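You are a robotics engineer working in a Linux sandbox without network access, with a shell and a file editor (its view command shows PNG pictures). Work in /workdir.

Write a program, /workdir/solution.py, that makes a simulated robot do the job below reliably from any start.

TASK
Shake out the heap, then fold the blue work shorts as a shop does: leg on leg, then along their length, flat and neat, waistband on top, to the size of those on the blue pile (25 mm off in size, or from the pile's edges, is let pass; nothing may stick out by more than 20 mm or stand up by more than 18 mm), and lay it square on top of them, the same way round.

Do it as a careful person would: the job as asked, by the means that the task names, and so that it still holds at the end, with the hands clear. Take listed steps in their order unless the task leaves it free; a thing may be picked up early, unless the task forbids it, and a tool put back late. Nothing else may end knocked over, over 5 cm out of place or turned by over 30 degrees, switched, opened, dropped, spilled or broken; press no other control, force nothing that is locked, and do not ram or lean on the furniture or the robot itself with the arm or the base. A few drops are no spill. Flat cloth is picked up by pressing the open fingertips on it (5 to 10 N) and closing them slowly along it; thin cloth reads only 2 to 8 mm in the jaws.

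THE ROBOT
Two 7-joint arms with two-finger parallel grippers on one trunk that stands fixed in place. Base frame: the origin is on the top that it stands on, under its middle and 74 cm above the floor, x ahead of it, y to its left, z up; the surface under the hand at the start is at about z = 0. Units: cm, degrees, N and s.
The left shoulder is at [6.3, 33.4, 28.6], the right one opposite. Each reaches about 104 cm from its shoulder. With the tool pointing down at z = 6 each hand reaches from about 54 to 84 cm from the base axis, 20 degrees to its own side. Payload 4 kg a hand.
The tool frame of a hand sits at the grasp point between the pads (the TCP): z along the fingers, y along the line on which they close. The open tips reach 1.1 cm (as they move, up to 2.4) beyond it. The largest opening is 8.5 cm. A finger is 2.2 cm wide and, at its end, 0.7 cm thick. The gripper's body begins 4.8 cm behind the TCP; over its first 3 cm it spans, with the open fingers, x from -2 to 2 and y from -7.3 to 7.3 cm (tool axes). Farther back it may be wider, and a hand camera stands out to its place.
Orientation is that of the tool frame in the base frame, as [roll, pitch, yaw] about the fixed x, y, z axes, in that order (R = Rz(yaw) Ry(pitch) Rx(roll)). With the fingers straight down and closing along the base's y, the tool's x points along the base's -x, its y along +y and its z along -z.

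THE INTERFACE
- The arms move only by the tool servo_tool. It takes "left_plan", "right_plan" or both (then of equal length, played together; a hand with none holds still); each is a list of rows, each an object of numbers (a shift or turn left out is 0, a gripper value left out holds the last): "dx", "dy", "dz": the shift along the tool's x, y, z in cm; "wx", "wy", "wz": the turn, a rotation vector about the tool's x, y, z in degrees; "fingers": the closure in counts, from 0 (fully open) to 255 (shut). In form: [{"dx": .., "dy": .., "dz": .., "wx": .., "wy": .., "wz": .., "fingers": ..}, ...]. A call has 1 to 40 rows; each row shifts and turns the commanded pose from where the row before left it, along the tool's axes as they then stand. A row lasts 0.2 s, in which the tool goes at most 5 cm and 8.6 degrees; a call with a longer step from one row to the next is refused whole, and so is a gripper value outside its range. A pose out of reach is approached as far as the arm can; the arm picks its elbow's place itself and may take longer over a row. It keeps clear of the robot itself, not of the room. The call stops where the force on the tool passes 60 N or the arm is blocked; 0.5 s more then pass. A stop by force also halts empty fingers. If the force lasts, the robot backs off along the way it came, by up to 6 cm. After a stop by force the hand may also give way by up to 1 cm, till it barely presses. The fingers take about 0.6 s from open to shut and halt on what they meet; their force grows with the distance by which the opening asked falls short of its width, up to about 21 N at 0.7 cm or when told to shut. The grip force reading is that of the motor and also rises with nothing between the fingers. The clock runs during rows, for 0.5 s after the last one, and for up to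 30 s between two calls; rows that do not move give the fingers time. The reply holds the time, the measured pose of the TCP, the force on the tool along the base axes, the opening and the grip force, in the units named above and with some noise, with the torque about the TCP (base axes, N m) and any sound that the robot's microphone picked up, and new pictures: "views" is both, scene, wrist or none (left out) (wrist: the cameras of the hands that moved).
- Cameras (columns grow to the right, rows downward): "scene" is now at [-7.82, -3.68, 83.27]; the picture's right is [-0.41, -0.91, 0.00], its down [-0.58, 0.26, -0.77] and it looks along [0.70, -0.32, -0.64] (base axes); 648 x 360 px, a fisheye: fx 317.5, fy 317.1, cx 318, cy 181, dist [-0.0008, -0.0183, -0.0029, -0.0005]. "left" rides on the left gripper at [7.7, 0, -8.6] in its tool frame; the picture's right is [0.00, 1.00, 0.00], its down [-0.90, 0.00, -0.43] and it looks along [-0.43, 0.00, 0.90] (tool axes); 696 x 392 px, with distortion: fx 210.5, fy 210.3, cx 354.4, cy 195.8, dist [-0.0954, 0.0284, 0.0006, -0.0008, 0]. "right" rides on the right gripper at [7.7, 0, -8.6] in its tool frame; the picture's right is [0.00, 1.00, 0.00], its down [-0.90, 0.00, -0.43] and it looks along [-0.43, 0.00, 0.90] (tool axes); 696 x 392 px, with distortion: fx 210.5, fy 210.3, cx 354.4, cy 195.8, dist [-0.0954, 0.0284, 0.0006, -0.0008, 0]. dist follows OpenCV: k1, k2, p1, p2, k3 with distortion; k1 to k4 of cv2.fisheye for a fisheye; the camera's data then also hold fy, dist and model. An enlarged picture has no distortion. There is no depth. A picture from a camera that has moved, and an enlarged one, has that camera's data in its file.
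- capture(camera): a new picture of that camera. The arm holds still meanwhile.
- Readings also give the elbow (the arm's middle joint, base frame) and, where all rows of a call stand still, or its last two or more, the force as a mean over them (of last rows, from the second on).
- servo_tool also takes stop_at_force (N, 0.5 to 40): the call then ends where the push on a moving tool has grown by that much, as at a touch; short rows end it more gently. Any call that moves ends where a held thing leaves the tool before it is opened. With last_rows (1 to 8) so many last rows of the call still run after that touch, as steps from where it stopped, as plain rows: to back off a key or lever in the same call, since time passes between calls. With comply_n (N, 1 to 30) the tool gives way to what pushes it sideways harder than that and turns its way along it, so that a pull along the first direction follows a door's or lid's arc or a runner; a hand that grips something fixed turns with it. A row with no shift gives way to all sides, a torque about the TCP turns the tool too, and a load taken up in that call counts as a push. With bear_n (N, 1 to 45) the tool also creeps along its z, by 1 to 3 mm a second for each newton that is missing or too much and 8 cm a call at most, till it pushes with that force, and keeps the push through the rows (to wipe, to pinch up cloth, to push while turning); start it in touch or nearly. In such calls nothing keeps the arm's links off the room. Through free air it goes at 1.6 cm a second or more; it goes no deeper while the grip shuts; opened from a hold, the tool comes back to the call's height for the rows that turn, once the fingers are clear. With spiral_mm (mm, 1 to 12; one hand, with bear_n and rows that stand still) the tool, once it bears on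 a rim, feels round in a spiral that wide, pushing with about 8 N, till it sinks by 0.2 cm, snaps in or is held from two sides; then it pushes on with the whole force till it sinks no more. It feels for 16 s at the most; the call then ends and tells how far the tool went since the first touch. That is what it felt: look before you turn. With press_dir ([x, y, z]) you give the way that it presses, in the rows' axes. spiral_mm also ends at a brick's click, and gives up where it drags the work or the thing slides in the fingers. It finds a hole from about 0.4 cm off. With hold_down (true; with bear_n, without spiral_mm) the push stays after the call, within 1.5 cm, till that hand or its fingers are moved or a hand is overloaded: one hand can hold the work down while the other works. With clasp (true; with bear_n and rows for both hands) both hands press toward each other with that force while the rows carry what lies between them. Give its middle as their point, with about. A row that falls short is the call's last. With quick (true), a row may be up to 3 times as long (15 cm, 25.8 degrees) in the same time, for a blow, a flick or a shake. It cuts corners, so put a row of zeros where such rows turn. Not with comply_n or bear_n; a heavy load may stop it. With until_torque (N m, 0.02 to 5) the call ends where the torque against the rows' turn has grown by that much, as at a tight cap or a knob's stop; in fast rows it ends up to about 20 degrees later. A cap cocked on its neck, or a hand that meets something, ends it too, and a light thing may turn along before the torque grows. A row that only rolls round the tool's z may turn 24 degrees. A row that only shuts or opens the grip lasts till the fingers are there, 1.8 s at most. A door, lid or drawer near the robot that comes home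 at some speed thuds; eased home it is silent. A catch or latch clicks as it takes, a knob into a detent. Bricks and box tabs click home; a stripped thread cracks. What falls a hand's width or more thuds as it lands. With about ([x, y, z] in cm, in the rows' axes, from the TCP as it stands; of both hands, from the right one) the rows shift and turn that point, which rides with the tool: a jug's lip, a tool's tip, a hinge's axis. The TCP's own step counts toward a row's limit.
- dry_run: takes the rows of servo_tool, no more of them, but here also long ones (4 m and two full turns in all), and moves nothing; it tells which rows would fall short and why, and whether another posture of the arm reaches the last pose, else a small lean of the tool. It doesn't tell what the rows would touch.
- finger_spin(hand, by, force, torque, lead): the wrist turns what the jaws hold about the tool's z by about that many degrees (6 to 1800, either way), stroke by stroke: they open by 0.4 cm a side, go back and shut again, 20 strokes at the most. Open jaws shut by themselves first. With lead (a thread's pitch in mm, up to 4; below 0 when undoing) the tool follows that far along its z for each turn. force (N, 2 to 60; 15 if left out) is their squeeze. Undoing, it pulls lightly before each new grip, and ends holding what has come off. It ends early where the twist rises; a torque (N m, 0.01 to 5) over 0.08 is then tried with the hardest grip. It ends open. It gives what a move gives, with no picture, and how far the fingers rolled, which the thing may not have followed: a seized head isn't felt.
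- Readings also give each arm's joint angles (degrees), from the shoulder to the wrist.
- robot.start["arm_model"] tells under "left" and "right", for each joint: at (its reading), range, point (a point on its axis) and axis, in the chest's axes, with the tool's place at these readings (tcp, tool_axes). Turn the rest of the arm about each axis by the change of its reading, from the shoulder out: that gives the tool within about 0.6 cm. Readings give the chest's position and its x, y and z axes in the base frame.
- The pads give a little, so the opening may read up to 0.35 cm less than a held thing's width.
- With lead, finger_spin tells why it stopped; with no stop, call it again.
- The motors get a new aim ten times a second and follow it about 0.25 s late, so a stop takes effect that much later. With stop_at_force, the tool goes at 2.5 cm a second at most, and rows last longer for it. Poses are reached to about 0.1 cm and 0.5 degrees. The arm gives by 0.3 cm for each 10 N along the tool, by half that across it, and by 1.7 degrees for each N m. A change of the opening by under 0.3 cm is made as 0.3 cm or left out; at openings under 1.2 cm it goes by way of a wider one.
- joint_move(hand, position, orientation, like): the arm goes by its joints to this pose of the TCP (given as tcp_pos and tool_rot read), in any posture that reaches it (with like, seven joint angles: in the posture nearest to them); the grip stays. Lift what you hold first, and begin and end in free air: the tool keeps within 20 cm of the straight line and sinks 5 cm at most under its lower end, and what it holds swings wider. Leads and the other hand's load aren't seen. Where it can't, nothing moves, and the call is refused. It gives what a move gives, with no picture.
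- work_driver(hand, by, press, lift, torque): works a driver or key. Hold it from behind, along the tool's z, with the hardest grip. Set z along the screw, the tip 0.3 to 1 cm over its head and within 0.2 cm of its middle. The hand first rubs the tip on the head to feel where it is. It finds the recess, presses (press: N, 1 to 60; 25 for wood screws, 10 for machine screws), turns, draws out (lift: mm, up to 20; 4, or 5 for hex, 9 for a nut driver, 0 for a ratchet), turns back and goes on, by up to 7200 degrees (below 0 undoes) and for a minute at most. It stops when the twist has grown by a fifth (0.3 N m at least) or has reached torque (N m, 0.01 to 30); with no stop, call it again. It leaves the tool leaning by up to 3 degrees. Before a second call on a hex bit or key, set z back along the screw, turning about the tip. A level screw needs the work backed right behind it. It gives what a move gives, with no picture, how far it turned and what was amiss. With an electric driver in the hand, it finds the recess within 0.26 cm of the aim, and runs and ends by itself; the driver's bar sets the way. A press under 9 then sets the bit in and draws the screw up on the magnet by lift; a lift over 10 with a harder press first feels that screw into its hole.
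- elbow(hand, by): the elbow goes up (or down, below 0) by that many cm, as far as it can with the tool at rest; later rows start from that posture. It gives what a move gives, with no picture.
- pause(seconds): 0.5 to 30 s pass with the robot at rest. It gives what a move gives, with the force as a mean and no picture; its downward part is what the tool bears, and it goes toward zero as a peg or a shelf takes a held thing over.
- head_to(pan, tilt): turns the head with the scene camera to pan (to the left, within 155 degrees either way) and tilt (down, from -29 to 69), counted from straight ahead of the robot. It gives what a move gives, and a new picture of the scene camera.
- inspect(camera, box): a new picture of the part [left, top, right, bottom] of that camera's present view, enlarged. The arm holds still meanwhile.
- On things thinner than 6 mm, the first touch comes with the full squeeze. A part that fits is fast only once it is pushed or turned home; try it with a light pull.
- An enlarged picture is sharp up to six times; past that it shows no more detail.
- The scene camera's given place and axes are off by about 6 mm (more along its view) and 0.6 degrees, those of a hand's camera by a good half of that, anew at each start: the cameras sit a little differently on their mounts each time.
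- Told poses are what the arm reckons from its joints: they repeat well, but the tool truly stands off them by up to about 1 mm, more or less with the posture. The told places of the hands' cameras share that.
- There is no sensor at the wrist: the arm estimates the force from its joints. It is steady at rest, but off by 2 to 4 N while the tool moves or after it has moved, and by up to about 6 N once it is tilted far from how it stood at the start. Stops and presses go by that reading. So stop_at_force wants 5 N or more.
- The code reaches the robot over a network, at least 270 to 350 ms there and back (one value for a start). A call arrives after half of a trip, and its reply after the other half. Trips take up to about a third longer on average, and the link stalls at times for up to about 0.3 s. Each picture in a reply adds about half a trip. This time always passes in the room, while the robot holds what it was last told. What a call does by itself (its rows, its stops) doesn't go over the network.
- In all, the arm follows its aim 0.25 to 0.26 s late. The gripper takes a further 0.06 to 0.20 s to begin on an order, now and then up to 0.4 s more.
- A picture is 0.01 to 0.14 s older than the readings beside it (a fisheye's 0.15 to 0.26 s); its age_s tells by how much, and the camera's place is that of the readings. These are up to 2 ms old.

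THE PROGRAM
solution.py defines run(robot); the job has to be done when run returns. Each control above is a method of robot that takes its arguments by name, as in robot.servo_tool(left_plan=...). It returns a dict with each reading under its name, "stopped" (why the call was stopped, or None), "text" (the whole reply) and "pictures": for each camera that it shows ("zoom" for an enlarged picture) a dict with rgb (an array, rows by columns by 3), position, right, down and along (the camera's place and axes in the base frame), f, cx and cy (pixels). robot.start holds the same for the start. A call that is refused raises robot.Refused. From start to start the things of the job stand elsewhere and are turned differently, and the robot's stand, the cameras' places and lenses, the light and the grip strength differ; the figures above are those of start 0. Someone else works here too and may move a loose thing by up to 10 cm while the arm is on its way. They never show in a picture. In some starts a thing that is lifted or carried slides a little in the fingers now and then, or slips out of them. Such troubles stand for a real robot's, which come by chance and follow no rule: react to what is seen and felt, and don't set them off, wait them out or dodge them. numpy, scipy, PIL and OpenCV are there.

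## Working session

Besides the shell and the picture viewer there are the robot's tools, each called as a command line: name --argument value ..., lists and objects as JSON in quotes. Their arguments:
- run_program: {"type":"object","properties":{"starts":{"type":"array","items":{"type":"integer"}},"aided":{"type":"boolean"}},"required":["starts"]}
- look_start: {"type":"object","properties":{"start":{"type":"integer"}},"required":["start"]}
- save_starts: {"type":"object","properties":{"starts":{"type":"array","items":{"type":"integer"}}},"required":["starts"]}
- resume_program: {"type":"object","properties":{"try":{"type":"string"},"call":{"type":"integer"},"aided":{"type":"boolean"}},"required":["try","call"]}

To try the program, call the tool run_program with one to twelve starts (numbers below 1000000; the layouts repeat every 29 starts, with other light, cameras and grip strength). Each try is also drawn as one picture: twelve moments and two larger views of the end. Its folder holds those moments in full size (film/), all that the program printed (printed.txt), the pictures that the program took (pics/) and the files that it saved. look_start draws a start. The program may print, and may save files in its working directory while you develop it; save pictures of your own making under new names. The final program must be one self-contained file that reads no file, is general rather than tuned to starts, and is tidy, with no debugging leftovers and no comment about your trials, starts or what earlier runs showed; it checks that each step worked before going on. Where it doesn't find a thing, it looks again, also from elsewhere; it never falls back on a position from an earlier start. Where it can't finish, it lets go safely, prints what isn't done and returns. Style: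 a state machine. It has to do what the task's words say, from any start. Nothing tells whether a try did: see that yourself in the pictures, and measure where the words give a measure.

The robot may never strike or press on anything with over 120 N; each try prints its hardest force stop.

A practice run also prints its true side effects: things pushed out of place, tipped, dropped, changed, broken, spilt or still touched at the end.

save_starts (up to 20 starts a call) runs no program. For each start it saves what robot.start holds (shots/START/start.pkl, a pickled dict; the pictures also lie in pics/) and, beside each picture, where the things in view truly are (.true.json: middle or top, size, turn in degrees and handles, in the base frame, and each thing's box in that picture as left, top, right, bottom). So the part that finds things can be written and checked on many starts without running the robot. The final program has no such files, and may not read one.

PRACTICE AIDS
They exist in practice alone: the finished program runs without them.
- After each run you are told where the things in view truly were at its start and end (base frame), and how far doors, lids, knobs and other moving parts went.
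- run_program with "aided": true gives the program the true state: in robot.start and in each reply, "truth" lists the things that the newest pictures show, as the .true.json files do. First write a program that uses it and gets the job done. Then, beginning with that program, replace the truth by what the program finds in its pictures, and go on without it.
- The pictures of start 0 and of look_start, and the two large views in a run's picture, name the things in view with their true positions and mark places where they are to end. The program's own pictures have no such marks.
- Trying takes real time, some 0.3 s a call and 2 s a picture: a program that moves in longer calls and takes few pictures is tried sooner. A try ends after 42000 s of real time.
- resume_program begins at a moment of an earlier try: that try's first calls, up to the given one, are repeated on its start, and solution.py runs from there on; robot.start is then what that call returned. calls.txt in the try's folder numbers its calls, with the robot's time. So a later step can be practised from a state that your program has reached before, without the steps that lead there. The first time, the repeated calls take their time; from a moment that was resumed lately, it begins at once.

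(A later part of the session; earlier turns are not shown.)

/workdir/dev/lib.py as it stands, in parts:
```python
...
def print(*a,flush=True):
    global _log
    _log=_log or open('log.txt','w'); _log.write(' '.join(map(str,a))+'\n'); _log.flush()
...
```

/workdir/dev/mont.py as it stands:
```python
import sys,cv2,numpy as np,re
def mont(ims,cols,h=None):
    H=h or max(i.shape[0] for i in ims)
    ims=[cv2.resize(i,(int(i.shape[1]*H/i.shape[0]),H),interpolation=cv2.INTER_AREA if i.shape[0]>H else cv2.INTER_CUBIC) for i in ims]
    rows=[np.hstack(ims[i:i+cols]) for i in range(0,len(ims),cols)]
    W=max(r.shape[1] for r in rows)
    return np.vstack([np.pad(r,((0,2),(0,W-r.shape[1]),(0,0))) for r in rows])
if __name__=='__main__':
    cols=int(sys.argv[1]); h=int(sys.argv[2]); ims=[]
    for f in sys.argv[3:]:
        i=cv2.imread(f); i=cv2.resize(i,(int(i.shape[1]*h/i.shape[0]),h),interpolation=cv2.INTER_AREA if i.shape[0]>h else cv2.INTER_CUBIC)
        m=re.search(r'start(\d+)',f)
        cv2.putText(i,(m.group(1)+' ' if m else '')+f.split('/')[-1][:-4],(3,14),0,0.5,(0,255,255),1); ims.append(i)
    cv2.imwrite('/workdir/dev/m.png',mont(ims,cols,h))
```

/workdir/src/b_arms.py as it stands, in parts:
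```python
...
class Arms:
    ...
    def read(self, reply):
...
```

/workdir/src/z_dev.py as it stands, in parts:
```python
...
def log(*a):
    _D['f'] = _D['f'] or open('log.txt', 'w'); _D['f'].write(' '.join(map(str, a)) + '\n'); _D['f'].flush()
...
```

View /workdir/dev/m.png

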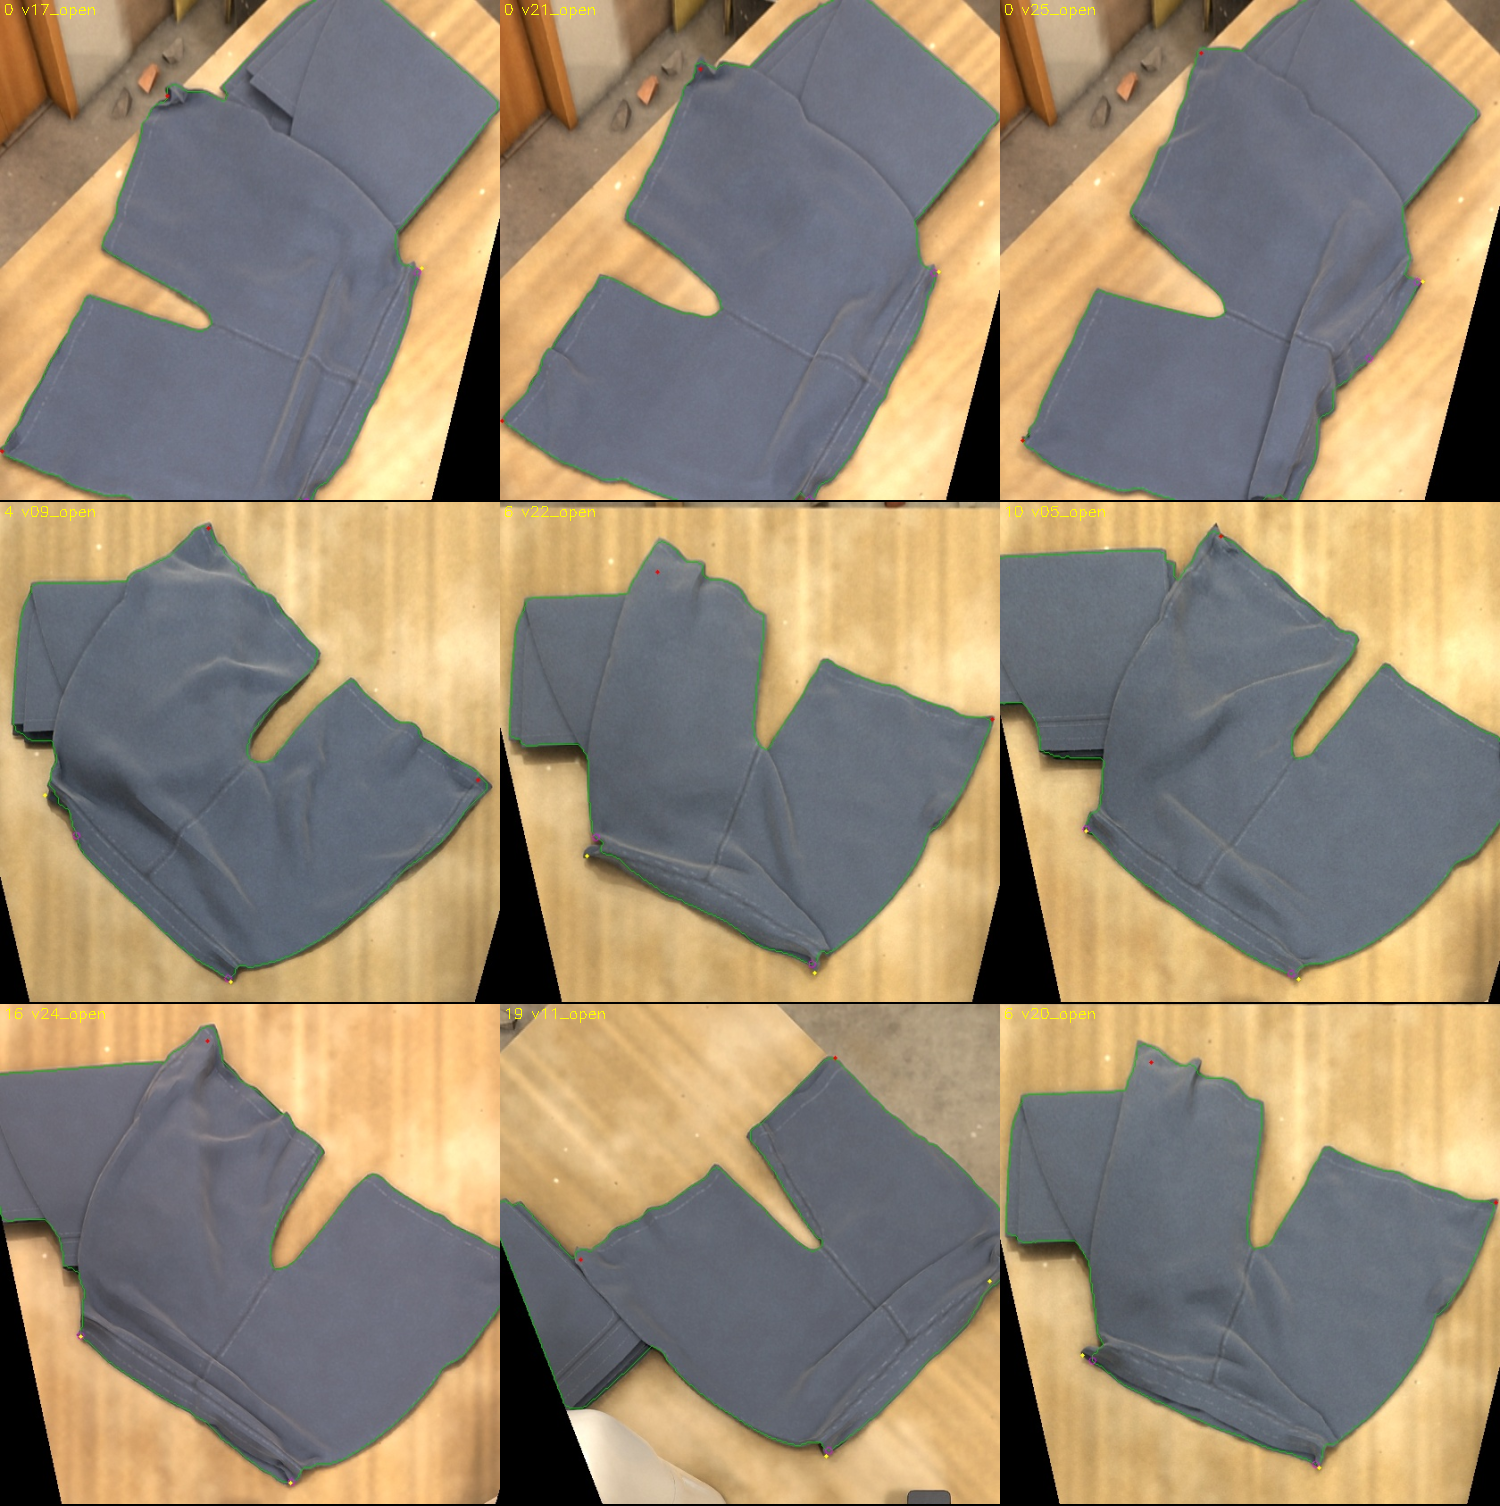

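```bash
cd /workdir && python3 - <<'E'
import glob,re,json,numpy as np
for d in sorted(glob.glob('runs/039_start*')+glob.glob('runs/042_start*')):
    L=open(d+'/log.txt').read().split('\n')
    for i,l in enumerate(L):
        if l.startswith('show open'):
            C=np.array(json.loads(L[i+1][5:].split(' neck')[0]))
            neck=np.array(json.loads(L[i+1].split(' neck ')[1].split(' top')[0]))
            prev=[x for x in L[max(0,i-14):i] if x.startswith('whang')]
            sp=''
            if prev:
                P=[np.array(json.loads(p))[:3] for h,p,w in re.findall(r'\| ([lr]) (\[[^]]*\]) F\S+ w([\d.]+)',prev[-1])]
                sp='span %.1f w %s'%(np.linalg.norm(P[0]-P[1]),[w for h,p,w in re.findall(r'\| ([lr]) (\[[^]]*\]) F\S+ w([\d.]+)',prev[-1])])
            print(d[5:],L[i-2],L[i-1],'| trueW %.1f'%np.linalg.norm(C[2,:2]-C[3,:2]),sp,L[i+2][:40])
E
```

```text
039_start0 band 28.3   width 37.0 turns [69. 62.] off 1 cornered True whole True | trueW 37.4 span 33.2 w ['1.04', '0.53'] NOTE ends -0.8 [45.0, 45.25]
039_start10 band 33.5   width 37.0 turns [70. 55.] off 2 cornered True whole True | trueW 37.9 span 33.1 w ['0.63', '0.84'] NOTE ends 0.9 [45.75, 44.5]
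039_start13 band 32.1   width 37.1 turns [57. 71.] off 0 cornered True whole True | trueW 37.0 span 32.6 w ['0.93', '0.33'] NOTE ends 0.9 [43.5, 45.0]
039_start16 band 32.1   width 36.9 turns [54. 67.] off -1 cornered True whole True | trueW 37.7 span 33.3 w ['0.59', '0.82'] NOTE ends 1.9 [46.0, 44.0]
039_start18 band 33.8   width 37.2 turns [59. 50.] off -2 cornered True whole True | trueW 37.5 span 33.2 w ['0.48', '0.44'] NOTE ends 0.1 [44.75, 43.0]
039_start18 band 31.6   width 36.5 turns [52. 60.] off -2 cornered True whole True | trueW 37.3 span 33.2 w ['0.92', '1.0'] NOTE ends 1.9 [45.0, 42.75]
039_start19 band 34.2   width 36.7 turns [57. 67.] off -0 cornered True whole True | trueW 37.2 span 32.9 w ['0.47', '1.08'] NOTE ends 0.4 [45.75, 46.5]
039_start2 band 34.7   width 36.5 turns [71. 69.] off 1 cornered True whole True | trueW 37.3 span 32.8 w ['0.43', '0.76'] NOTE ends 0.2 [45.0, 45.0]
039_start21 band 31.8   width 38.1 turns [72. 61.] off -2 cornered True whole True | trueW 38.5 span 33.4 w ['0.28', '0.65'] NOTE ends 0.5 [45.25, 45.0]
039_start3 band 32.5   width 37.1 turns [68. 57.] off -0 cornered True whole True | trueW 37.6 span 33.4 w ['1.0', '0.63'] NOTE ends 0.6 [44.5, 44.75]
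039_start5 band 34.9   width 36.4 turns [75. 54.] off 0 cornered True whole True | trueW 37.0 span 33.2 w ['0.64', '0.52'] NOTE ends 0.9 [45.75, 46.25]
039_start7 band 27.8   width 36.8 turns [52. 60.] off 1 cornered True whole True | trueW 37.2 span 32.2 w ['0.43', '0.97'] NOTE ends 0.6 [46.75, 44.75]
042_start0 band 30.5   width 36.7 turns [51. 67.] off 1 cornered True whole True | trueW 37.2 span 33.2 w ['0.95', '0.44'] NOTE ends -0.2 [45.75, 46.25]
042_start0 band 24.2   width 35.8 turns [20. 53.] off -1 cornered False whole False | trueW 37.3 span 32.6 w ['0.53', '0.8'] SETBACK the waistband doesn't lie straig
042_start0 band 27.2   width 36.3 turns [25. 45.] off 1 cornered False whole False | trueW 37.3 span 33.2 w ['0.68', '0.48'] SETBACK the waistband doesn't lie straig
042_start0 band 13.2   width 12.7 turns [11. 45.] off -2 cornered False whole False | trueW 35.6 span 33.2 w ['0.48', '0.53'] SETBACK the waistband doesn't lie straig
042_start1 band 30.7   width 34.4 turns [61. 58.] off -0 cornered True whole True | trueW 32.3 span 31.5 w ['0.85', '1.05'] NOTE ends -0.8 [45.5, 43.75]
042_start1 band 31.3   width 36.8 turns [69. 66.] off -1 cornered True whole True | trueW 36.2 span 32.6 w ['1.09', '0.41'] NOTE ends 1.6 [43.25, 44.75]
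042_start1 band 30.7   width 35.2 turns [67. 67.] off -2 cornered True whole True | trueW 34.7  NOTE ends 0 [0, 0]
042_start1 band 32.0   width 36.7 turns [73. 58.] off -0 cornered True whole True | trueW 36.3 span 32.6 w ['0.48', '0.92'] NOTE ends 0.5 [45.25, 45.25]
042_start10 band 30.9   width 35.2 turns [69. 41.] off -0 cornered False whole False | trueW 36.3 span 32.0 w ['1.01', '0.56'] SETBACK the waistband doesn't lie straig
042_start10 band 35.1   width 36.5 turns [58. 69.] off -1 cornered True whole True | trueW 37.5 span 32.9 w ['0.49', '0.38'] NOTE ends 1.0 [42.75, 43.0]
042_start11 band 25.1   width 35.9 turns [85. 51.] off -0 cornered True whole True | trueW 36.6 span 32.4 w ['0.45', '0.6'] NOTE ends 0.2 [43.0, 44.5]
042_start13 band 34.8   width 36.9 turns [65. 53.] off 0 cornered True whole True | trueW 36.6 span 32.6 w ['0.93', '0.48'] NOTE ends 0.8 [45.5, 45.0]
042_start16 band 32.3   width 37.4 turns [64. 59.] off -2 cornered True whole True | trueW 38.0 span 33.6 w ['0.49', '0.36'] NOTE ends 0.5 [45.25, 43.25]
042_start16 band 33.4   width 35.6 turns [70. 67.] off -1 cornered True whole True | trueW 36.2  NOTE ends 0 [0, 0]
042_start16 band 28.6   width 35.7 turns [55. 56.] off -0 cornered True whole True | trueW 37.2 span 33.0 w ['0.59', '0.59'] NOTE ends 0.1 [45.0, 44.25]
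042_start16 band 31.5   width 34.7 turns [70. 67.] off 1 cornered True whole True | trueW 35.5  NOTE ends 0 [0, 0]
042_start16 band 28.3   width 36.2 turns [59. 60.] off -2 cornered True whole True | trueW 37.0 span 32.4 w ['0.49', '0.89'] NOTE ends 1.5 [44.5, 44.0]
042_start16 band 24.7   width 35.2 turns [55. 73.] off -2 cornered True whole True | trueW 35.5 span 32.9 w ['0.4', '0.43'] NOTE ends 2.5 [41.5, 39.0]
042_start16 band 34.5   width 35.9 turns [45. 60.] off 0 cornered False whole False | trueW 35.8 span 32.7 w ['0.73', '0.49'] SETBACK the waistband doesn't lie straig
042_start16 band 29.2   width 36.2 turns [51. 62.] off -2 cornered True whole True | trueW 36.6 span 33.1 w ['0.63', '0.43'] NOTE ends -0.4 [44.0, 43.0]
042_start18 band 35.1   width 37.4 turns [57. 64.] off -1 cornered True whole True | trueW 37.2 span 33.6 w ['0.44', '0.68'] NOTE ends 1.0 [44.75, 44.5]
042_start19 band 30.4   width 34.8 turns [70. 59.] off 0 cornered True whole True | trueW 33.9 span 31.8 w ['0.68', '0.47'] NOTE ends -1.9 [43.0, 42.25]
042_start19 band 23.4   width 35.7 turns [47. 30.] off 1 cornered False whole False | trueW 33.6 span 32.0 w ['1.05', '0.65'] SETBACK the waistband doesn't lie straig
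042_start19 band 34.0   width 34.8 turns [53. 71.] off -1 cornered True whole True | trueW 35.0 span 33.0 w ['0.47', '0.56'] NOTE ends 1.6 [44.75, 43.75]
042_start4 band 27.7   width 29.2 turns [25. 50.] off 2 cornered False whole False | trueW 36.8 span 32.7 w ['0.47', '1.0'] SETBACK the waistband doesn't lie straig
042_start4 band 27.8   width 37.0 turns [63. 61.] off -2 cornered True whole True | trueW 37.4 span 33.2 w ['0.65', '0.33'] NOTE ends 1.6 [44.75, 43.25]
042_start6 band 33.8   width 36.0 turns [101.  74.] off -1 cornered True whole True | trueW 36.7 span 32.2 w ['0.65', '0.43'] NOTE ends 2.5 [41.5, 42.75]
042_start6 band 32.4   width 34.5 turns [60. 61.] off 0 cornered True whole True | trueW 36.6 span 32.5 w ['0.68', '0.43'] NOTE ends 0 [0, 0]
042_start6 band 26.8   width 35.1 turns [29. 46.] off -5 cornered False whole False | trueW 35.8 span 31.5 w ['0.71', '0.47'] SETBACK the waistband doesn't lie straig
042_start8 band 29.1   width 35.7 turns [69. 48.] off 0 cornered True whole True | trueW 36.3 span 32.5 w ['0.52', '0.67'] NOTE ends 0.0 [43.75, 45.0]
042_start9 band 30.5   width 37.6 turns [84. 58.] off 2 cornered True whole True | trueW 37.3 span 32.8 w ['0.44', '0.8'] NOTE ends -1.1 [46.0, 44.5]
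042_start9 band 30.7   width 38.0 turns [68. 58.] off 3 cornered True whole True | trueW 37.1 span 32.8 w ['0.48', '0.68'] NOTE ends -1.2 [45.0, 43.5]
```

```bash
cd /workdir && grep -n -A22 "NOTE halved 0.062" runs/042_start8/log.txt | cut -c1-250; echo; grep -n -A18 "NOTE halved 0.103" runs/042_start16/log.txt | cut -c1-250; echo;  grep -n -A26 "NOTE halved 0.120" runs/042_start13/log.txt | cut -c1-250
```

```text
103:NOTE halved 0.062 [21.8 -8. ] -47.7 area 1118 seam [0.113 3.74  3.74 ]
104-show halved t 306.4 cpu 6397 | l [40.0,55.9,26.0,-0.1,0.1,-0.2] F[0,1,0] w3.57 J[-8,17,36,94,-10,73,45] | r [40.0,-56.0,26.0,-0.3,-0.1,-0.1] F[0,-2,-1] w3.48 J[-31,15,4,93,-1,72,35]
105-   T [[71.5, -23.1, 2.2], [72.2, -24.7, 0.3], [33.6, 1.1, 1.5], [32.9, 1.6, 3.8]] neck [19.5, -9.2, 2.4] top 4.0 open 0.47 box [[73.3, -22.4], [32.1, 2.5], [19.5, -9.2], [52.0, -40.1]]
106-pile 0.106 [63.6 20.7] 102.6
107-== take_cross_fold
108-fold [26.6  1.3] [44.1 28.5] 0.078
109-pinch t 321.9 cpu 6699 | l [57.0,-11.8,0.4,38.0,0.3,0.1] F[2,0,9] w0.81 J[52,68,33,46,-32,72,-66] | r [40.4,-23.9,0.6,38.2,0.1,0.2] F[-1,0,9] w0.84 J[6,36,-11,123,16,22,8]
110-lifted t 323.7 cpu 6758 | l [56.8,-11.5,2.7,38.1,-0.2,0.5] F[0,0,0] w0.64 J[52,67,33,45,-31,75,-66] | r [40.3,-24.0,3.1,38.2,-0.1,0.2] F[0,-1,-1] w0.32 J[5,32,-13,122,15,27,9]
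111-== check_halved
112-NOTE halved 1.438 [ -3.4 -40.7] -20.2 area 1109 seam [ 0.  11.9 11.9]
113-show halved t 332.6 cpu 6937 | l [39.7,55.8,26.0,0.3,-0.0,0.4] F[2,0,0] w5.25 J[-8,16,34,94,-9,72,44] | r [39.8,-56.1,25.7,-0.4,0.1,0.2] F[-1,-2,-1] w5.28 J[-35,15,0,93,0,71,34]
114-   T [[71.4, -22.7, 2.2], [72.1, -24.3, 0.3], [34.7, 0.4, 1.8], [34.8, 0.3, 4.4]] neck [21.4, -9.3, 3.2] top 4.4 open 0.47 box [[73.1, -22.0], [33.9, 1.6], [21.4, -9.3], [52.4, -40.3]]
115-SETBACK leg doesn't lie on leg
116-setback t 332.6 cpu 6937 | l [39.7,55.8,26.0,0.3,-0.0,0.4] F[2,0,0] w5.25 J[-8,16,34,94,-9,72,44] | r [39.8,-56.1,25.7,-0.4,0.1,0.2] F[-1,-2,-1] w5.28 J[-35,15,0,93,0,71,34]
117-== recover
118-== take_heap
119-heap right [25. -9.] area 1040 t 342.3 cpu 6950 | l [40.0,56.0,26.1,0.2,-0.1,0.2] F[2,2,1] w4.93 J[-35,16,-1,93,0,72,34] | r [40.0,-56.0,26.0,0.1,-0.1,0.2] F[-1,-2,0] w4.96 J[-34,16,0,92,0,72,35]
120-pinch t 355.5 cpu 7263 | l [40.0,56.0,26.1,0.2,-0.1,0.2] F[0,1,0] w4.93 J[-35,16,-1,93,0,72,34] | r [25.3,-9.1,0.7,51.2,0.4,-0.5] F[0,-3,7] w0.72 J[40,33,-15,132,28,18,-29]
121-== shake_out
122-SETBACK a move was stopped: stopped in row 3 (right hand): the held thing left the tool; the commanded pose is now the measured one
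123-setback t 357.3 cpu 7319 | l [40.0,56.0,26.1,0.2,-0.1,0.2] F[0,1,0] w4.93 J[-35,16,-1,93,0,72,34] | r [25.3,-9.2,17.5,51.4,-1.2,-2.0] F[0,-2,0] w0.0 J[23,12,-33,117,8,55,-9]
124-== recover
125-== take_heap

112:NOTE halved 0.103 [ 20.1 -14.9] -39.5 area 1199 seam [0.083 5.18  3.58 ]
113-show halved t 343.2 cpu 6043 | l [39.8,56.1,25.9,0.1,0.0,-0.3] F[0,-1,0] w3.53 J[-40,16,-7,93,2,72,33] | r [40.0,-56.0,26.1,0.1,0.0,-0.2] F[0,0,0] w3.53 J[-12,16,30,94,-8,72,43]
114-   T [[72.8, -22.4, 0.2], [73.9, -20.1, 1.5], [31.2, -0.4, 1.3], [30.2, -3.1, 1.1]] neck [20.6, -15.4, 3.2] top 3.9 open 0.5 box [[74.2, -19.7], [31.2, -0.4], [20.6, -15.4], [57.5, -41.9]]
115-pile 0.099 [56.9 22.4] 93.4
116-== take_cross_fold
117-fold [28.4  0.8] [44.5 31.1] 0.006
118-pinch t 353.9 cpu 6183 | l [56.8,-12.1,0.4,50.2,0.7,-0.4] F[0,-1,10] w1.06 J[42,66,0,46,0,67,-92] | r [42.1,-29.1,0.5,50.4,0.2,0.5] F[-1,2,10] w0.82 J[11,35,7,123,-12,23,57]
119-== check_halved
120-NOTE halved 1.549 [ 12.7 -32.6] -52.1 area 1169 seam [ 0.  11.9 11.9]
121-show halved t 361.2 cpu 6327 | l [39.5,56.0,25.8,0.1,0.1,0.0] F[0,1,-1] w5.15 J[-40,15,-7,94,2,71,32] | r [40.0,-56.0,25.8,-0.0,0.2,-0.4] F[1,0,-1] w5.21 J[-9,16,34,94,-9,72,44]
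122-   T [[72.7, -22.5, 0.2], [73.7, -20.0, 1.5], [33.1, -0.9, 1.6], [31.5, -3.5, 1.3]] neck [22.3, -15.3, 3.8] top 4.4 open 0.49 box [[73.9, -19.7], [33.1, -0.9], [22.3, -15.8], [56.5, -42.1]]
123-SETBACK leg doesn't lie on leg
124-setback t 361.2 cpu 6327 | l [39.5,56.0,25.8,0.1,0.1,0.0] F[0,1,-1] w5.15 J[-40,15,-7,94,2,71,32] | r [40.0,-56.0,25.8,-0.0,0.2,-0.4] F[1,0,-1] w5.21 J[-9,16,34,94,-9,72,44]
125-== recover
126-== take_heap
127-heap right [ 25.25 -14.  ] area 1103 t 369.8 cpu 6338 | l [40.0,56.0,26.0,0.1,-0.0,0.1] F[0,0,1] w5.21 J[-36,15,-2,93,1,72,33] | r [40.0,-56.0,26.0,0.0,0.1,0.0] F[-1,-1,1] w4.88 J[-35,15,-2,93,0,72,34]
128-pinch t 377.4 cpu 6444 | l [40.0,56.0,26.0,0.1,-0.0,0.1] F[0,0,0] w5.21 J[-36,15,-2,93,1,72,33] | r [25.2,-14.0,0.6,44.7,-3.2,-3.3] F[0,0,7] w0.96 J[33,33,-16,134,25,20,-25]
129-== shake_out
130-pile 1.0 [0. 0.] 0.0

57:NOTE halved 0.120 [20.2 -7.9] -42.4 area 1142 seam [0.128 3.74  4.06 ]
58-show halved t 191.2 cpu 3390 | l [40.5,55.8,25.8,-0.1,-0.1,0.1] F[1,1,0] w3.51 J[-19,16,20,93,-6,72,40] | r [40.0,-55.9,25.9,-0.1,-0.0,-0.0] F[1,2,-1] w3.51 J[-30,15,5,93,-2,72,36]
59-   T [[71.7, -17.0, 1.7], [70.4, -19.9, 0.3], [29.9, 1.8, 0.2], [30.7, 2.3, 1.3]] neck [17.5, -11.6, 1.6] top 5.3 open 0.48 box [[72.1, -16.6], [35.4, 4.3], [17.5, -11.6], [55.2, -37.5]]
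60-pile 0.443 [43.7  9. ] -96.6
61-pile 1.0 [0. 0.] 0.0
62-show pile t 200.0 cpu 3404 | l [40.0,56.0,26.1,-0.4,-0.0,-0.6] F[-1,0,1] w8.47 J[-19,16,20,93,-6,73,41] | r [40.0,-55.9,25.9,-0.2,-0.0,-0.0] F[2,2,-1] w3.51 J[-30,15,5,93,-2,72,36]
63-   T [[71.7, -17.0, 1.7], [70.4, -19.9, 0.3], [29.9, 1.8, 0.2], [30.7, 2.3, 1.3]] neck [17.5, -11.6, 1.6] top 5.3 open 0.48 box [[72.1, -16.6], [35.4, 4.3], [17.5, -11.6], [55.2, -37.5]]
64-== take_cross_fold
65-fold [28.   3.5] [43.6 30. ] 0.039
66-pinch t 213.9 cpu 3718 | l [56.3,-8.8,0.5,45.4,-0.0,0.3] F[0,0,8] w0.33 J[48,63,21,54,-20,65,-75] | r [41.9,-22.5,0.5,45.6,0.5,0.4] F[0,4,9] w0.7 J[8,37,-11,120,16,24,14]
67-SETBACK a move was stopped: stopped in row 3 (right hand): the held thing left the tool; the commanded pose is now the measured one
68-setback t 225.6 cpu 4070 | l [56.3,-7.6,13.3,45.0,-0.0,0.4] F[2,-1,1] w5.22 J[47,55,22,49,-18,80,-75] | r [42.0,-23.0,13.5,44.8,0.1,0.1] F[1,1,-1] w5.33 J[3,21,-16,112,8,48,22]
69-== recover
70-== take_heap
71-heap right [ 53.75 -32.5 ] area 1047 t 239.1 cpu 4089 | l [40.0,56.0,26.0,0.1,-0.1,0.2] F[1,0,1] w4.92 J[-35,16,-1,93,0,72,34] | r [40.0,-56.0,26.0,0.1,0.1,0.0] F[2,2,-1] w5.03 J[-35,15,-1,93,0,72,34]
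72-pinch t 252.7 cpu 4376 | l [40.0,56.0,26.0,0.1,-0.1,0.1] F[1,0,1] w4.92 J[-35,16,-1,93,0,72,34] | r [54.0,-32.3,0.4,0.3,0.4,0.2] F[2,4,8] w0.67 J[-2,44,-4,100,4,36,-4]
73-== shake_out
74-pile 0.064 [46.3 19.7] 85.4
75-hang L 51.1 t 262.0 cpu 4591 | l [40.0,56.0,26.0,0.1,-0.1,0.1] F[0,0,1] w4.92 J[-35,16,-1,93,0,72,34] | r [38.2,-3.0,78.6,27.6,40.9,38.9] F[-1,2,-4] w0.59 J[13,0,-28,33,-3,91,-14]
76-   T [[42.1, -11.5, 62.5], [37.5, -11.7, 60.9], [42.8, -5.6, 33.5], [31.8, 1.3, 35.4]] neck [29.0, -6.2, 36.6] top 82.1 open 0.11 box [[47.7, 3.8], [33.4, 6.1], [29.6, -8.7], [42.1, -11.5]]
77-== take_tail
78-SETBACK the shorts aren't where they were laid
79-setback t 267.0 cpu 4702 | l [40.0,56.0,26.0,0.1,-0.1,0.2] F[0,0,1] w4.92 J[-35,16,-1,93,0,72,34] | r [73.4,-45.2,28.0,27.4,9.9,-1.6] F[2,1,-3] w0.48 J[-16,50,-20,33,16,89,32]
80-== recover
81-== shake_out
82-pile 0.063 [46.3 19.7] 85.4
83-hang L 48.9 t 284.1 cpu 5072 | l [39.9,56.0,26.1,0.1,0.1,0.3] F[0,1,0] w4.92 J[-34,15,0,93,0,72,34] | r [38.0,-2.8,78.9,38.7,41.4,38.8] F[0,2,-4] w0.48 J[4,0,-38,33,-1,91,-4]
```

```bash
cd /workdir && cat > dev/pinches.py <<'E'
import glob,re,json,sys,numpy as np
for d in sorted(sum([glob.glob(f'runs/{n}_start*') for n in sys.argv[1:]],[])):
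    L=open(d+'/log.txt').read().split('\n'); st=None; out=[]
    for i,l in enumerate(L):
        if l.startswith('=='):
            st=l.split()[1]
            if st in('take_middle','take_cross_fold'): out.append('\n   '+st)
        if st in('take_middle','take_cross_fold','lay_halved','lay_on_pile') and l.startswith(('pinch','lifted','carried','hhang','fhang')):
            out.append(l.split()[0]+' '+'/'.join(w for h,p,w in re.findall(r'\| ([lr]) (\[[^]]*\]) F\S+ w([\d.]+)',l)))
        if l.startswith('NOTE halved'): out.append('['+l.split()[2]+']')
        if l.startswith('NOTE gap'): out.append('gap'+l.split()[2])
        if l.startswith('plan'): out.append(l.split()[1])
    print(d[5:],' '.join(out))
E
python3 dev/pinches.py 039 042
```

```text
039_start0 right gap6.8 gap2.8 pinch 0.59/0.41 hhang 0.24/0.36 [0.236]
039_start1 left
039_start10 left gap5.5 gap0.8 pinch 1.05/1.01 hhang 1.01/0.66 [0.081] pinch 1.19/1.08 fhang 1.05/0.35
039_start13 left gap5.0 gap0.8 pinch 0.3/0.63 hhang 0.3/0.55 [0.144] pinch 0.89/0.85 fhang 0.33/0.44
039_start16 left gap6.8 gap2.2 pinch 0.79/0.23 hhang 0.73/0.23 [0.173]
039_start18 left gap6.2 gap2.2 pinch 1.04/0.24 hhang 0.84/0.24 [0.184] gap5.8 gap1.8 pinch 0.76/0.28 hhang 0.72/0.28 [0.173] pinch 0.72/0.72 fhang 0.4/0.52
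039_start19 right right right gap6.5 gap1.8 pinch 0.4/0.87 hhang 0.37/0.84 [0.110] pinch 0.96/0.81 fhang 0.93/0.65
039_start2 left gap6.8 gap2.5 pinch 0.76/0.41 hhang 0.43/0.41 [0.104] pinch 0.51/0.59 fhang 0.49/0.59
039_start21 left gap7.5 gap2.2 pinch 0.59/0.37 hhang 0.53/0.37 [0.103] pinch 0.93/0.59 fhang 0.56/0.53
039_start3 left gap6.2 gap1.8 pinch 0.78/0.59 hhang 0.63/0.48 [0.058] pinch 0.78/0.7 fhang 0.63/0.67
039_start5 left gap6.2 gap1.8 pinch 0.56/0.4 hhang 0.36/0.4 [0.107] pinch 0.56/0.84 fhang 0.52/0.68
039_start7 left gap6.2 gap2.0 pinch 0.9/0.39 hhang 0.9/0.39 [0.084] pinch 0.86/0.66 fhang 0.66/0.47
042_start0 right gap7.2 gap3.0 
   take_middle pinch 0.48/1.09 lifted 0.48/1.04 carried 0.48/0.56 hhang 0.48/0.56 [0.299] right
042_start1 left gap5.5 gap1.2 
   take_middle pinch 0.31/1.19 lifted 0.31/1.16 carried 0.31/1.09 hhang 0.31/1.09 [0.139] gap7.0 gap3.2 
   take_middle pinch 1.05/0.65 lifted 1.05/0.27 gap5.8 gap2.0 
   take_middle pinch 0.71/0.48 lifted 0.65/0.48 carried 0.65/0.48 hhang 0.65/0.48 [0.068] 
   take_cross_fold pinch 0.85/0.85 lifted 0.82/0.48 carried 0.71/0.48 fhang 0.71/0.48
042_start10 left gap8.8 gap4.5 gap1.5 
   take_middle pinch 1.01/0.53 lifted 0.94/0.38 carried 0.94/0.38 hhang 0.94/0.38 [0.038] 
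   take_cross_fold pinch 0.59/0.88 lifted 0.59/0.8 carried 0.56/0.77 fhang 0.56/0.77
042_start11 left gap9.0 gap5.2 gap1.5 
   take_middle pinch 0.72/0.63 lifted 0.6/0.39 carried 0.39/0.39 hhang 0.39/0.39 [0.053] 
   take_cross_fold pinch 1.05/0.75 [0.056] 
   take_cross_fold pinch 0.84/1.05 [0.062] 
   take_cross_fold pinch 0.72/0.99 lifted 0.6/0.93 carried 0.6/0.72 fhang 0.6/0.72
042_start13 left gap5.5 gap1.0 
   take_middle pinch 0.78/0.44 lifted 0.7/0.44 carried 0.7/0.44 hhang 0.7/0.44 [0.120] 
   take_cross_fold pinch 0.33/0.7
042_start16 left gap6.5 gap2.2 
   take_middle pinch 0.79/0.4 lifted 0.76/0.2 gap5.2 gap3.0 
   take_middle pinch 0.79/0.63 lifted 0.73/0.23 gap6.0 gap1.2 
   take_middle pinch 0.53/0.43 lifted 0.53/0.43 carried 0.53/0.43 hhang 0.53/0.43 [0.103] 
   take_cross_fold pinch 1.06/0.82 [1.549] gap7.5 gap3.0 
   take_middle pinch 0.89/0.53 lifted 0.82/0.49 carried 0.82/0.49 hhang 0.82/0.49 [0.085] 
   take_cross_fold pinch 0.92/0.73 lifted 0.79/0.43 carried 0.49/0.43 fhang 0.49/0.43
042_start18 left gap7.8 gap4.5 gap2.2 
   take_middle pinch 0.72/0.44 lifted 0.68/0.4 carried 0.68/0.4 hhang 0.68/0.4 [0.096] 
   take_cross_fold pinch 0.64/0.72 lifted 0.56/0.4 [0.100] 
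   take_cross_fold pinch 1.44/2.28 [0.107] 
   take_cross_fold pinch 1.0/0.68 lifted 0.96/0.64 carried 0.88/0.64 fhang 0.88/0.64
042_start19 right gap7.0 gap2.0 
   take_middle pinch 0.4/0.65 lifted 0.37/0.53 carried 0.37/0.53 hhang 0.37/0.53 [0.102] 
   take_cross_fold pinch 0.84/0.84 lifted 0.68/0.78 carried 0.68/0.78 fhang 0.68/0.78
042_start4 left gap8.0 gap3.8 
   take_middle pinch 0.65/0.75 lifted 0.53/0.35 carried 0.53/0.35 hhang 0.53/0.35 [0.094] 
   take_cross_fold pinch 1.2/0.72 [0.116] 
   take_cross_fold pinch 1.12/0.68 [0.120] 
   take_cross_fold pinch 0.93/0.75 lifted 0.8/0.65 carried 0.65/0.65 fhang 0.65/0.65
042_start6 left
042_start8 left gap6.5 gap1.0 
   take_middle pinch 0.67/0.41 lifted 0.55/0.41 carried 0.55/0.41 hhang 0.55/0.41 [0.062] 
   take_cross_fold pinch 0.81/0.84 lifted 0.64/0.32 [1.438]
042_start9 right gap5.8 gap1.5 
   take_middle pinch 0.36/0.84 lifted 0.36/0.48 carried 0.36/0.48 hhang 0.36/0.48 [0.183] gap7.8 gap5.0 gap1.0 
   take_middle pinch 0.48/0.84 lifted 0.48/0.84 carried 0.48/0.8 hhang 0.48/0.8 [0.087] 
   take_cross_fold pinch 0.88/0.52 lifted 0.56/0.52 carried 0.52/0.48 fhang 0.52/0.48
```

```bash
cd /workdir && python3 dev/mont.py 4 400 $(for s in 1 4 9 10 11 16 18 19; do ls runs/042_start$s/*done.jpg runs/042_start$s/*placed.jpg 2>/dev/null| sort; done)
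```

```text
(no output)
```

View /workdir/dev/m.png

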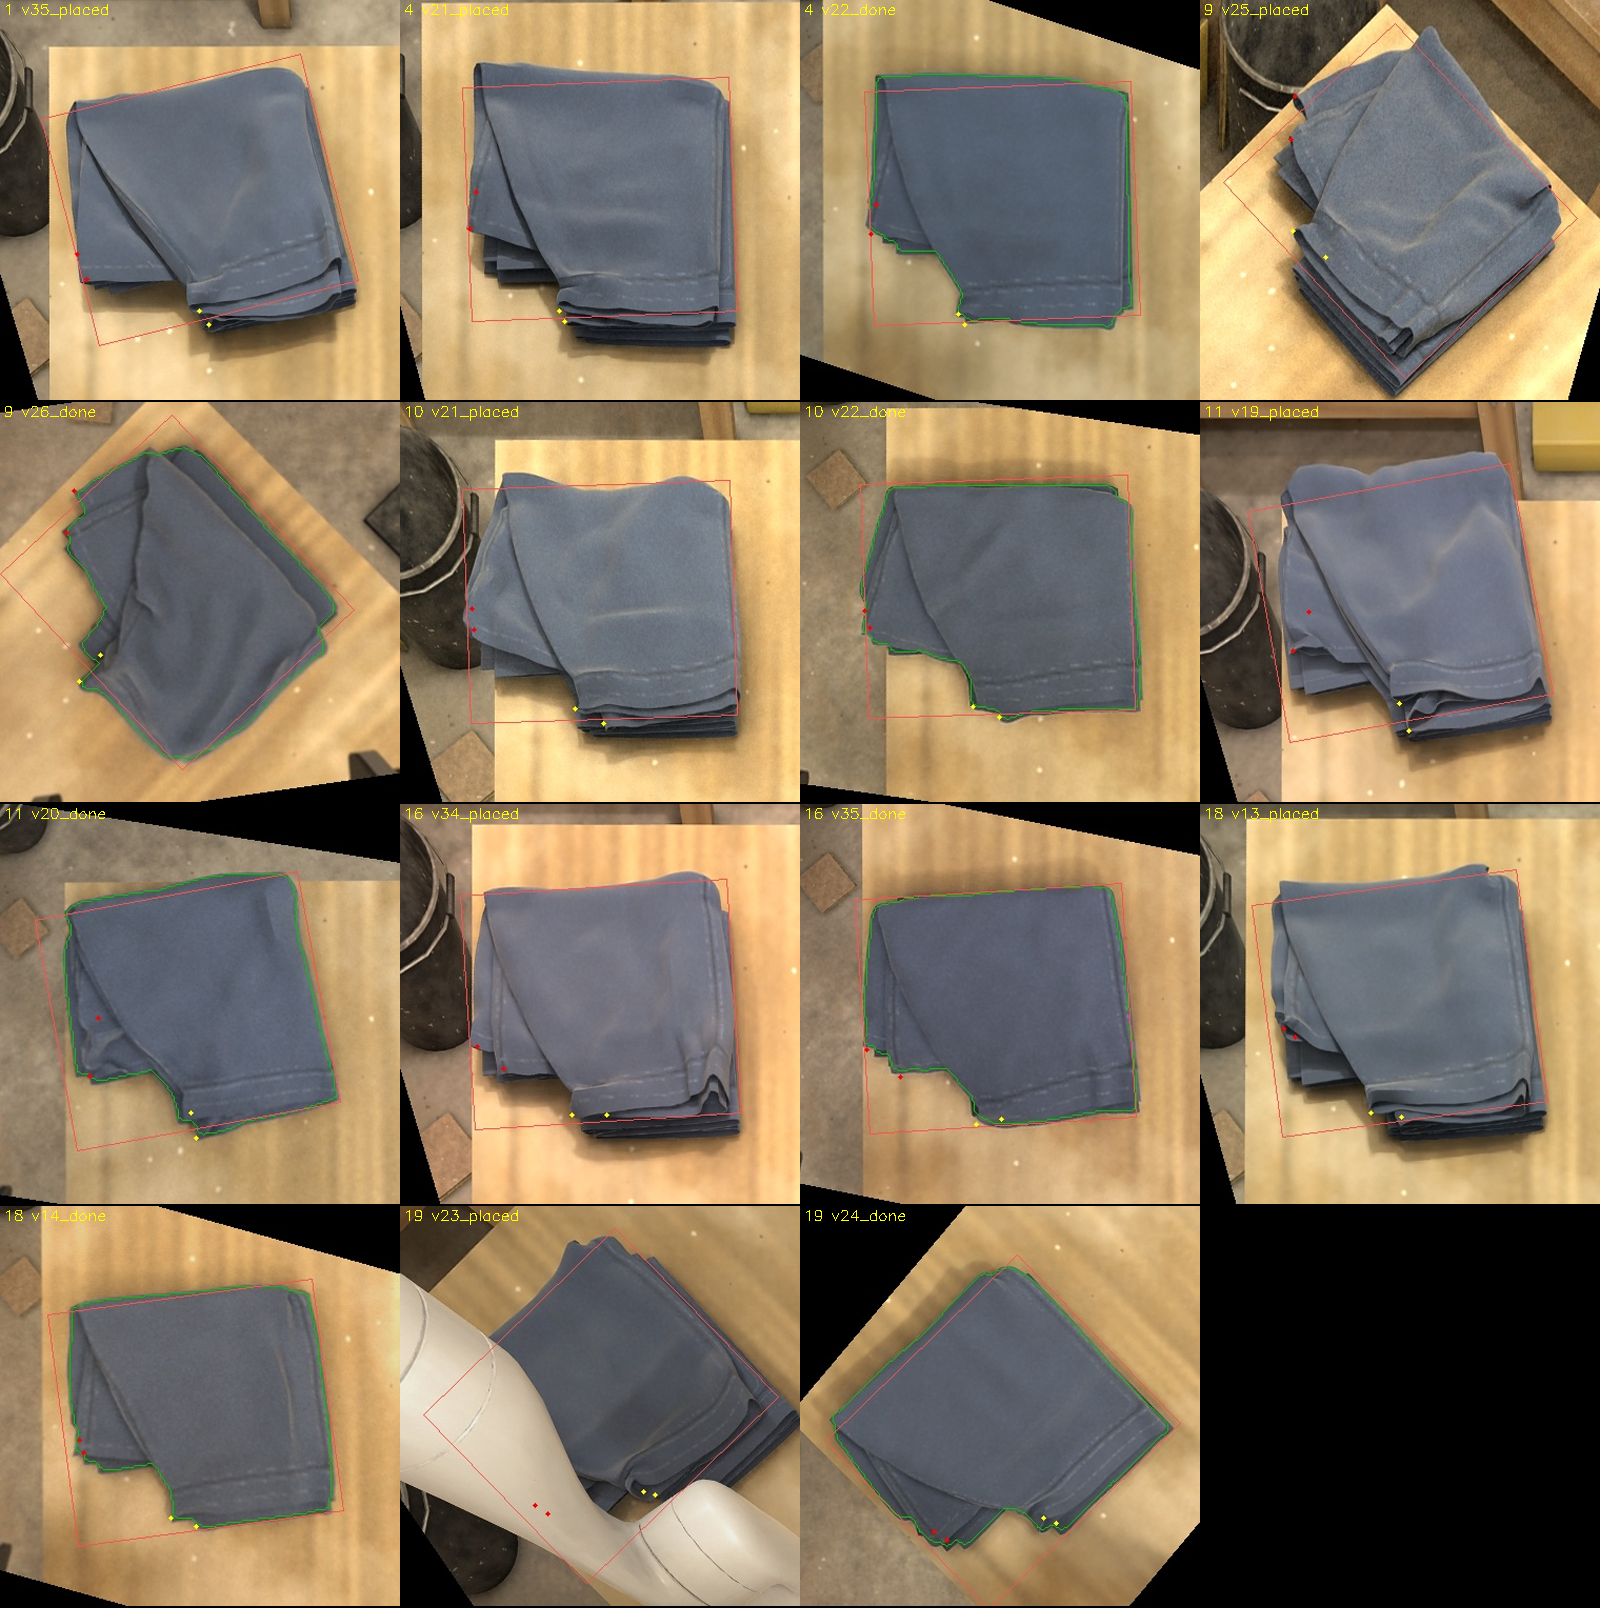

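```bash
cd /workdir && grep -n -A14 "== pat_flat" runs/042_start9/log.txt | cut -c1-270; echo; grep -n -A12 "== pat_flat" runs/042_start1/log.txt | cut -c1-270; tail -22 runs/042_start9/calls.txt | cut -c1-250; tail -12 runs/042_start1/calls.txt | cut -c1-250; ls runs/042_start9 runs/042_start9/film
```

```text
182:== pat_flat
183-elbow right t 536.7 cpu 9920 | l [39.9,56.0,26.0,0.2,-0.1,0.2] F[2,-1,0] w3.52 J[-35,15,-1,93,0,72,34] | r [40.0,-55.9,26.0,-0.2,-0.1,0.0] F[0,-2,-1] w3.48 J[-72,24,-56,92,21,75,14]
184-  -> t 539.4 cpu 9922 | l [39.9,56.0,26.0,0.1,-0.0,0.2] F[2,-1,0] w3.52 J[-35,15,-1,93,0,72,34] | r [40.0,-55.9,25.9,-0.2,-0.1,0.0] F[1,-2,-1] w3.48 J[-57,18,-31,92,10,73,24]
185-== check_done
186-NOTE done [-17.1 -13.2] [16.6 15.9] seam [0.019 1.5   1.98 ]
187-show done t 580.8 cpu 10771 | l [40.0,56.0,26.0,0.1,-0.1,0.2] F[1,-1,0] w3.52 J[-35,15,-1,93,0,72,34] | r [40.2,-56.1,26.0,0.3,0.3,-0.1] F[0,-1,-2] w8.52 J[-56,18,-29,92,9,72,25]
188-   T [[79.2, -10.6, 4.2], [84.2, -11.5, 2.1], [61.6, -12.1, 5.5], [64.7, -14.6, 3.3]] neck [53.6, -22.6, 4.2] top 8.6 open 0.29 box [[89.6, -19.9], [80.1, -10.1], [51.2, -23.8], [66.6, -40.7]]
189-show final t 580.8 cpu 10773 | l [40.0,56.0,26.0,0.1,-0.1,0.2] F[1,-1,0] w3.52 J[-35,15,-1,93,0,72,34] | r [40.2,-56.1,26.0,0.3,0.3,-0.1] F[0,-1,-2] w8.52 J[-56,18,-29,92,9,72,25]
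190-   T [[79.2, -10.6, 4.2], [84.2, -11.5, 2.1], [61.6, -12.1, 5.5], [64.7, -14.6, 3.3]] neck [53.6, -22.6, 4.2] top 8.6 open 0.29 box [[89.6, -19.9], [80.1, -10.1], [51.2, -23.8], [66.6, -40.7]]
191-FINAL final own [[13.4, 4.4], [16.4, 0.3], [-0.3, 15.6], [0.2, 11.6], [-13.3, 13.6]] z [4.2, 2.1, 5.5, 3.3] top 8.6 quad [[14.5, -9.5], [14.4, 4.1], [-15.9, 14.4], [-16.5, -8.5]]

273:== pat_flat
274-elbow left t 762.2 cpu 14215 | l [39.9,56.1,25.9,-0.1,0.2,-0.0] F[0,-1,0] w3.47 J[-82,43,-89,92,43,88,-8] | r [40.0,-55.9,26.1,-0.1,-0.1,-0.2] F[1,-2,2] w3.47 J[-14,16,26,94,-7,72,42]
275-  -> t 765.7 cpu 14217 | l [39.9,56.1,25.9,-0.1,0.1,-0.0] F[0,-1,-1] w3.47 J[-65,20,-42,92,14,73,21] | r [40.0,-55.9,26.1,0.0,0.0,-0.2] F[1,-2,2] w3.47 J[-14,16,26,94,-7,72,42]
276-SETBACK a move was stopped: stopped in row 9 (left hand): the held thing left the tool; the commanded pose is now the measured one
277-setback t 789.9 cpu 14535 | l [48.5,33.0,3.8,-76.4,-0.3,-0.4] F[-1,-1,4] w2.48 J[-30,46,-46,108,44,47,37] | r [40.0,-55.8,26.1,0.0,0.0,-0.2] F[1,-2,1] w3.47 J[-14,16,26,94,-7,72,41]
278-== recover
279-elbow left t 789.9 cpu 14535 | l [48.5,33.0,3.8,-76.4,-0.3,-0.4] F[-1,-1,4] w2.48 J[-30,46,-46,108,44,47,37] | r [40.0,-55.8,26.1,0.0,0.0,-0.2] F[1,-2,1] w3.47 J[-14,16,26,94,-7,72,41]
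280-  -> t 792.0 cpu 14561 | l [48.6,33.0,3.8,-76.3,-0.4,-0.4] F[-2,-2,4] w2.52 J[-15,38,-21,108,20,38,58] | r [40.0,-55.8,26.2,-0.0,0.0,-0.2] F[1,-2,1] w3.47 J[-14,16,26,94,-7,72,41]
164 504.8 s servo_tool
165 506.0 s servo_tool
166 509.6 s servo_tool
167 511.8 s servo_tool
168 512.1 s inspect
169 516.2 s servo_tool
170 518.4 s servo_tool
171 524.0 s servo_tool
172 536.7 s joint_move
173 537.0 s inspect
174 539.4 s elbow
175 542.5 s servo_tool
176 551.7 s servo_tool
177 560.6 s servo_tool
178 569.5 s servo_tool
179 571.3 s servo_tool
180 573.6 s servo_tool
181 576.4 s servo_tool
182 576.7 s capture
183 577.2 s inspect
184 580.8 s servo_tool
185 581.5 s inspect
242 762.2 s servo_tool
243 762.5 s inspect
244 765.7 s elbow
245 769.4 s servo_tool
246 778.4 s servo_tool
247 787.2 s servo_tool
248 789.9 s servo_tool
249 792.0 s elbow
250 795.3 s servo_tool
251 796.8 s servo_tool
252 799.4 s joint_move
253 801.8 s joint_move
runs/042_start9:
calls.txt
film
film.png
log.txt
pics
printed.txt
solution.py
v01_tail.jpg
v02_pair.jpg
v03_pair.jpg
v04_tail.jpg
v05_tail.jpg
v06_pair.jpg
v07_whang.jpg
v08_open.jpg
v09_gap.jpg
v10_hhang.jpg
v11_halved.jpg
v12_tail.jpg
v13_pair.jpg
v14_pair.jpg
v15_pair.jpg
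v16_pair.jpg
v17_pair.jpg
v18_whang.jpg
v19_open.jpg
v20_gap.jpg
v21_gap.jpg
v22_hhang.jpg
v23_halved.jpg
v24_fhang.jpg
v25_placed.jpg
v26_done.jpg
v27_final.jpg

runs/042_start9/film:
00_0s.png
01_24s.png
02_47s.png
03_90s.png
04_119s.png
05_145s.png
06_185s.png
07_238s.png
08_285s.png
09_398s.png
10_494s.png
11_582s.png
```

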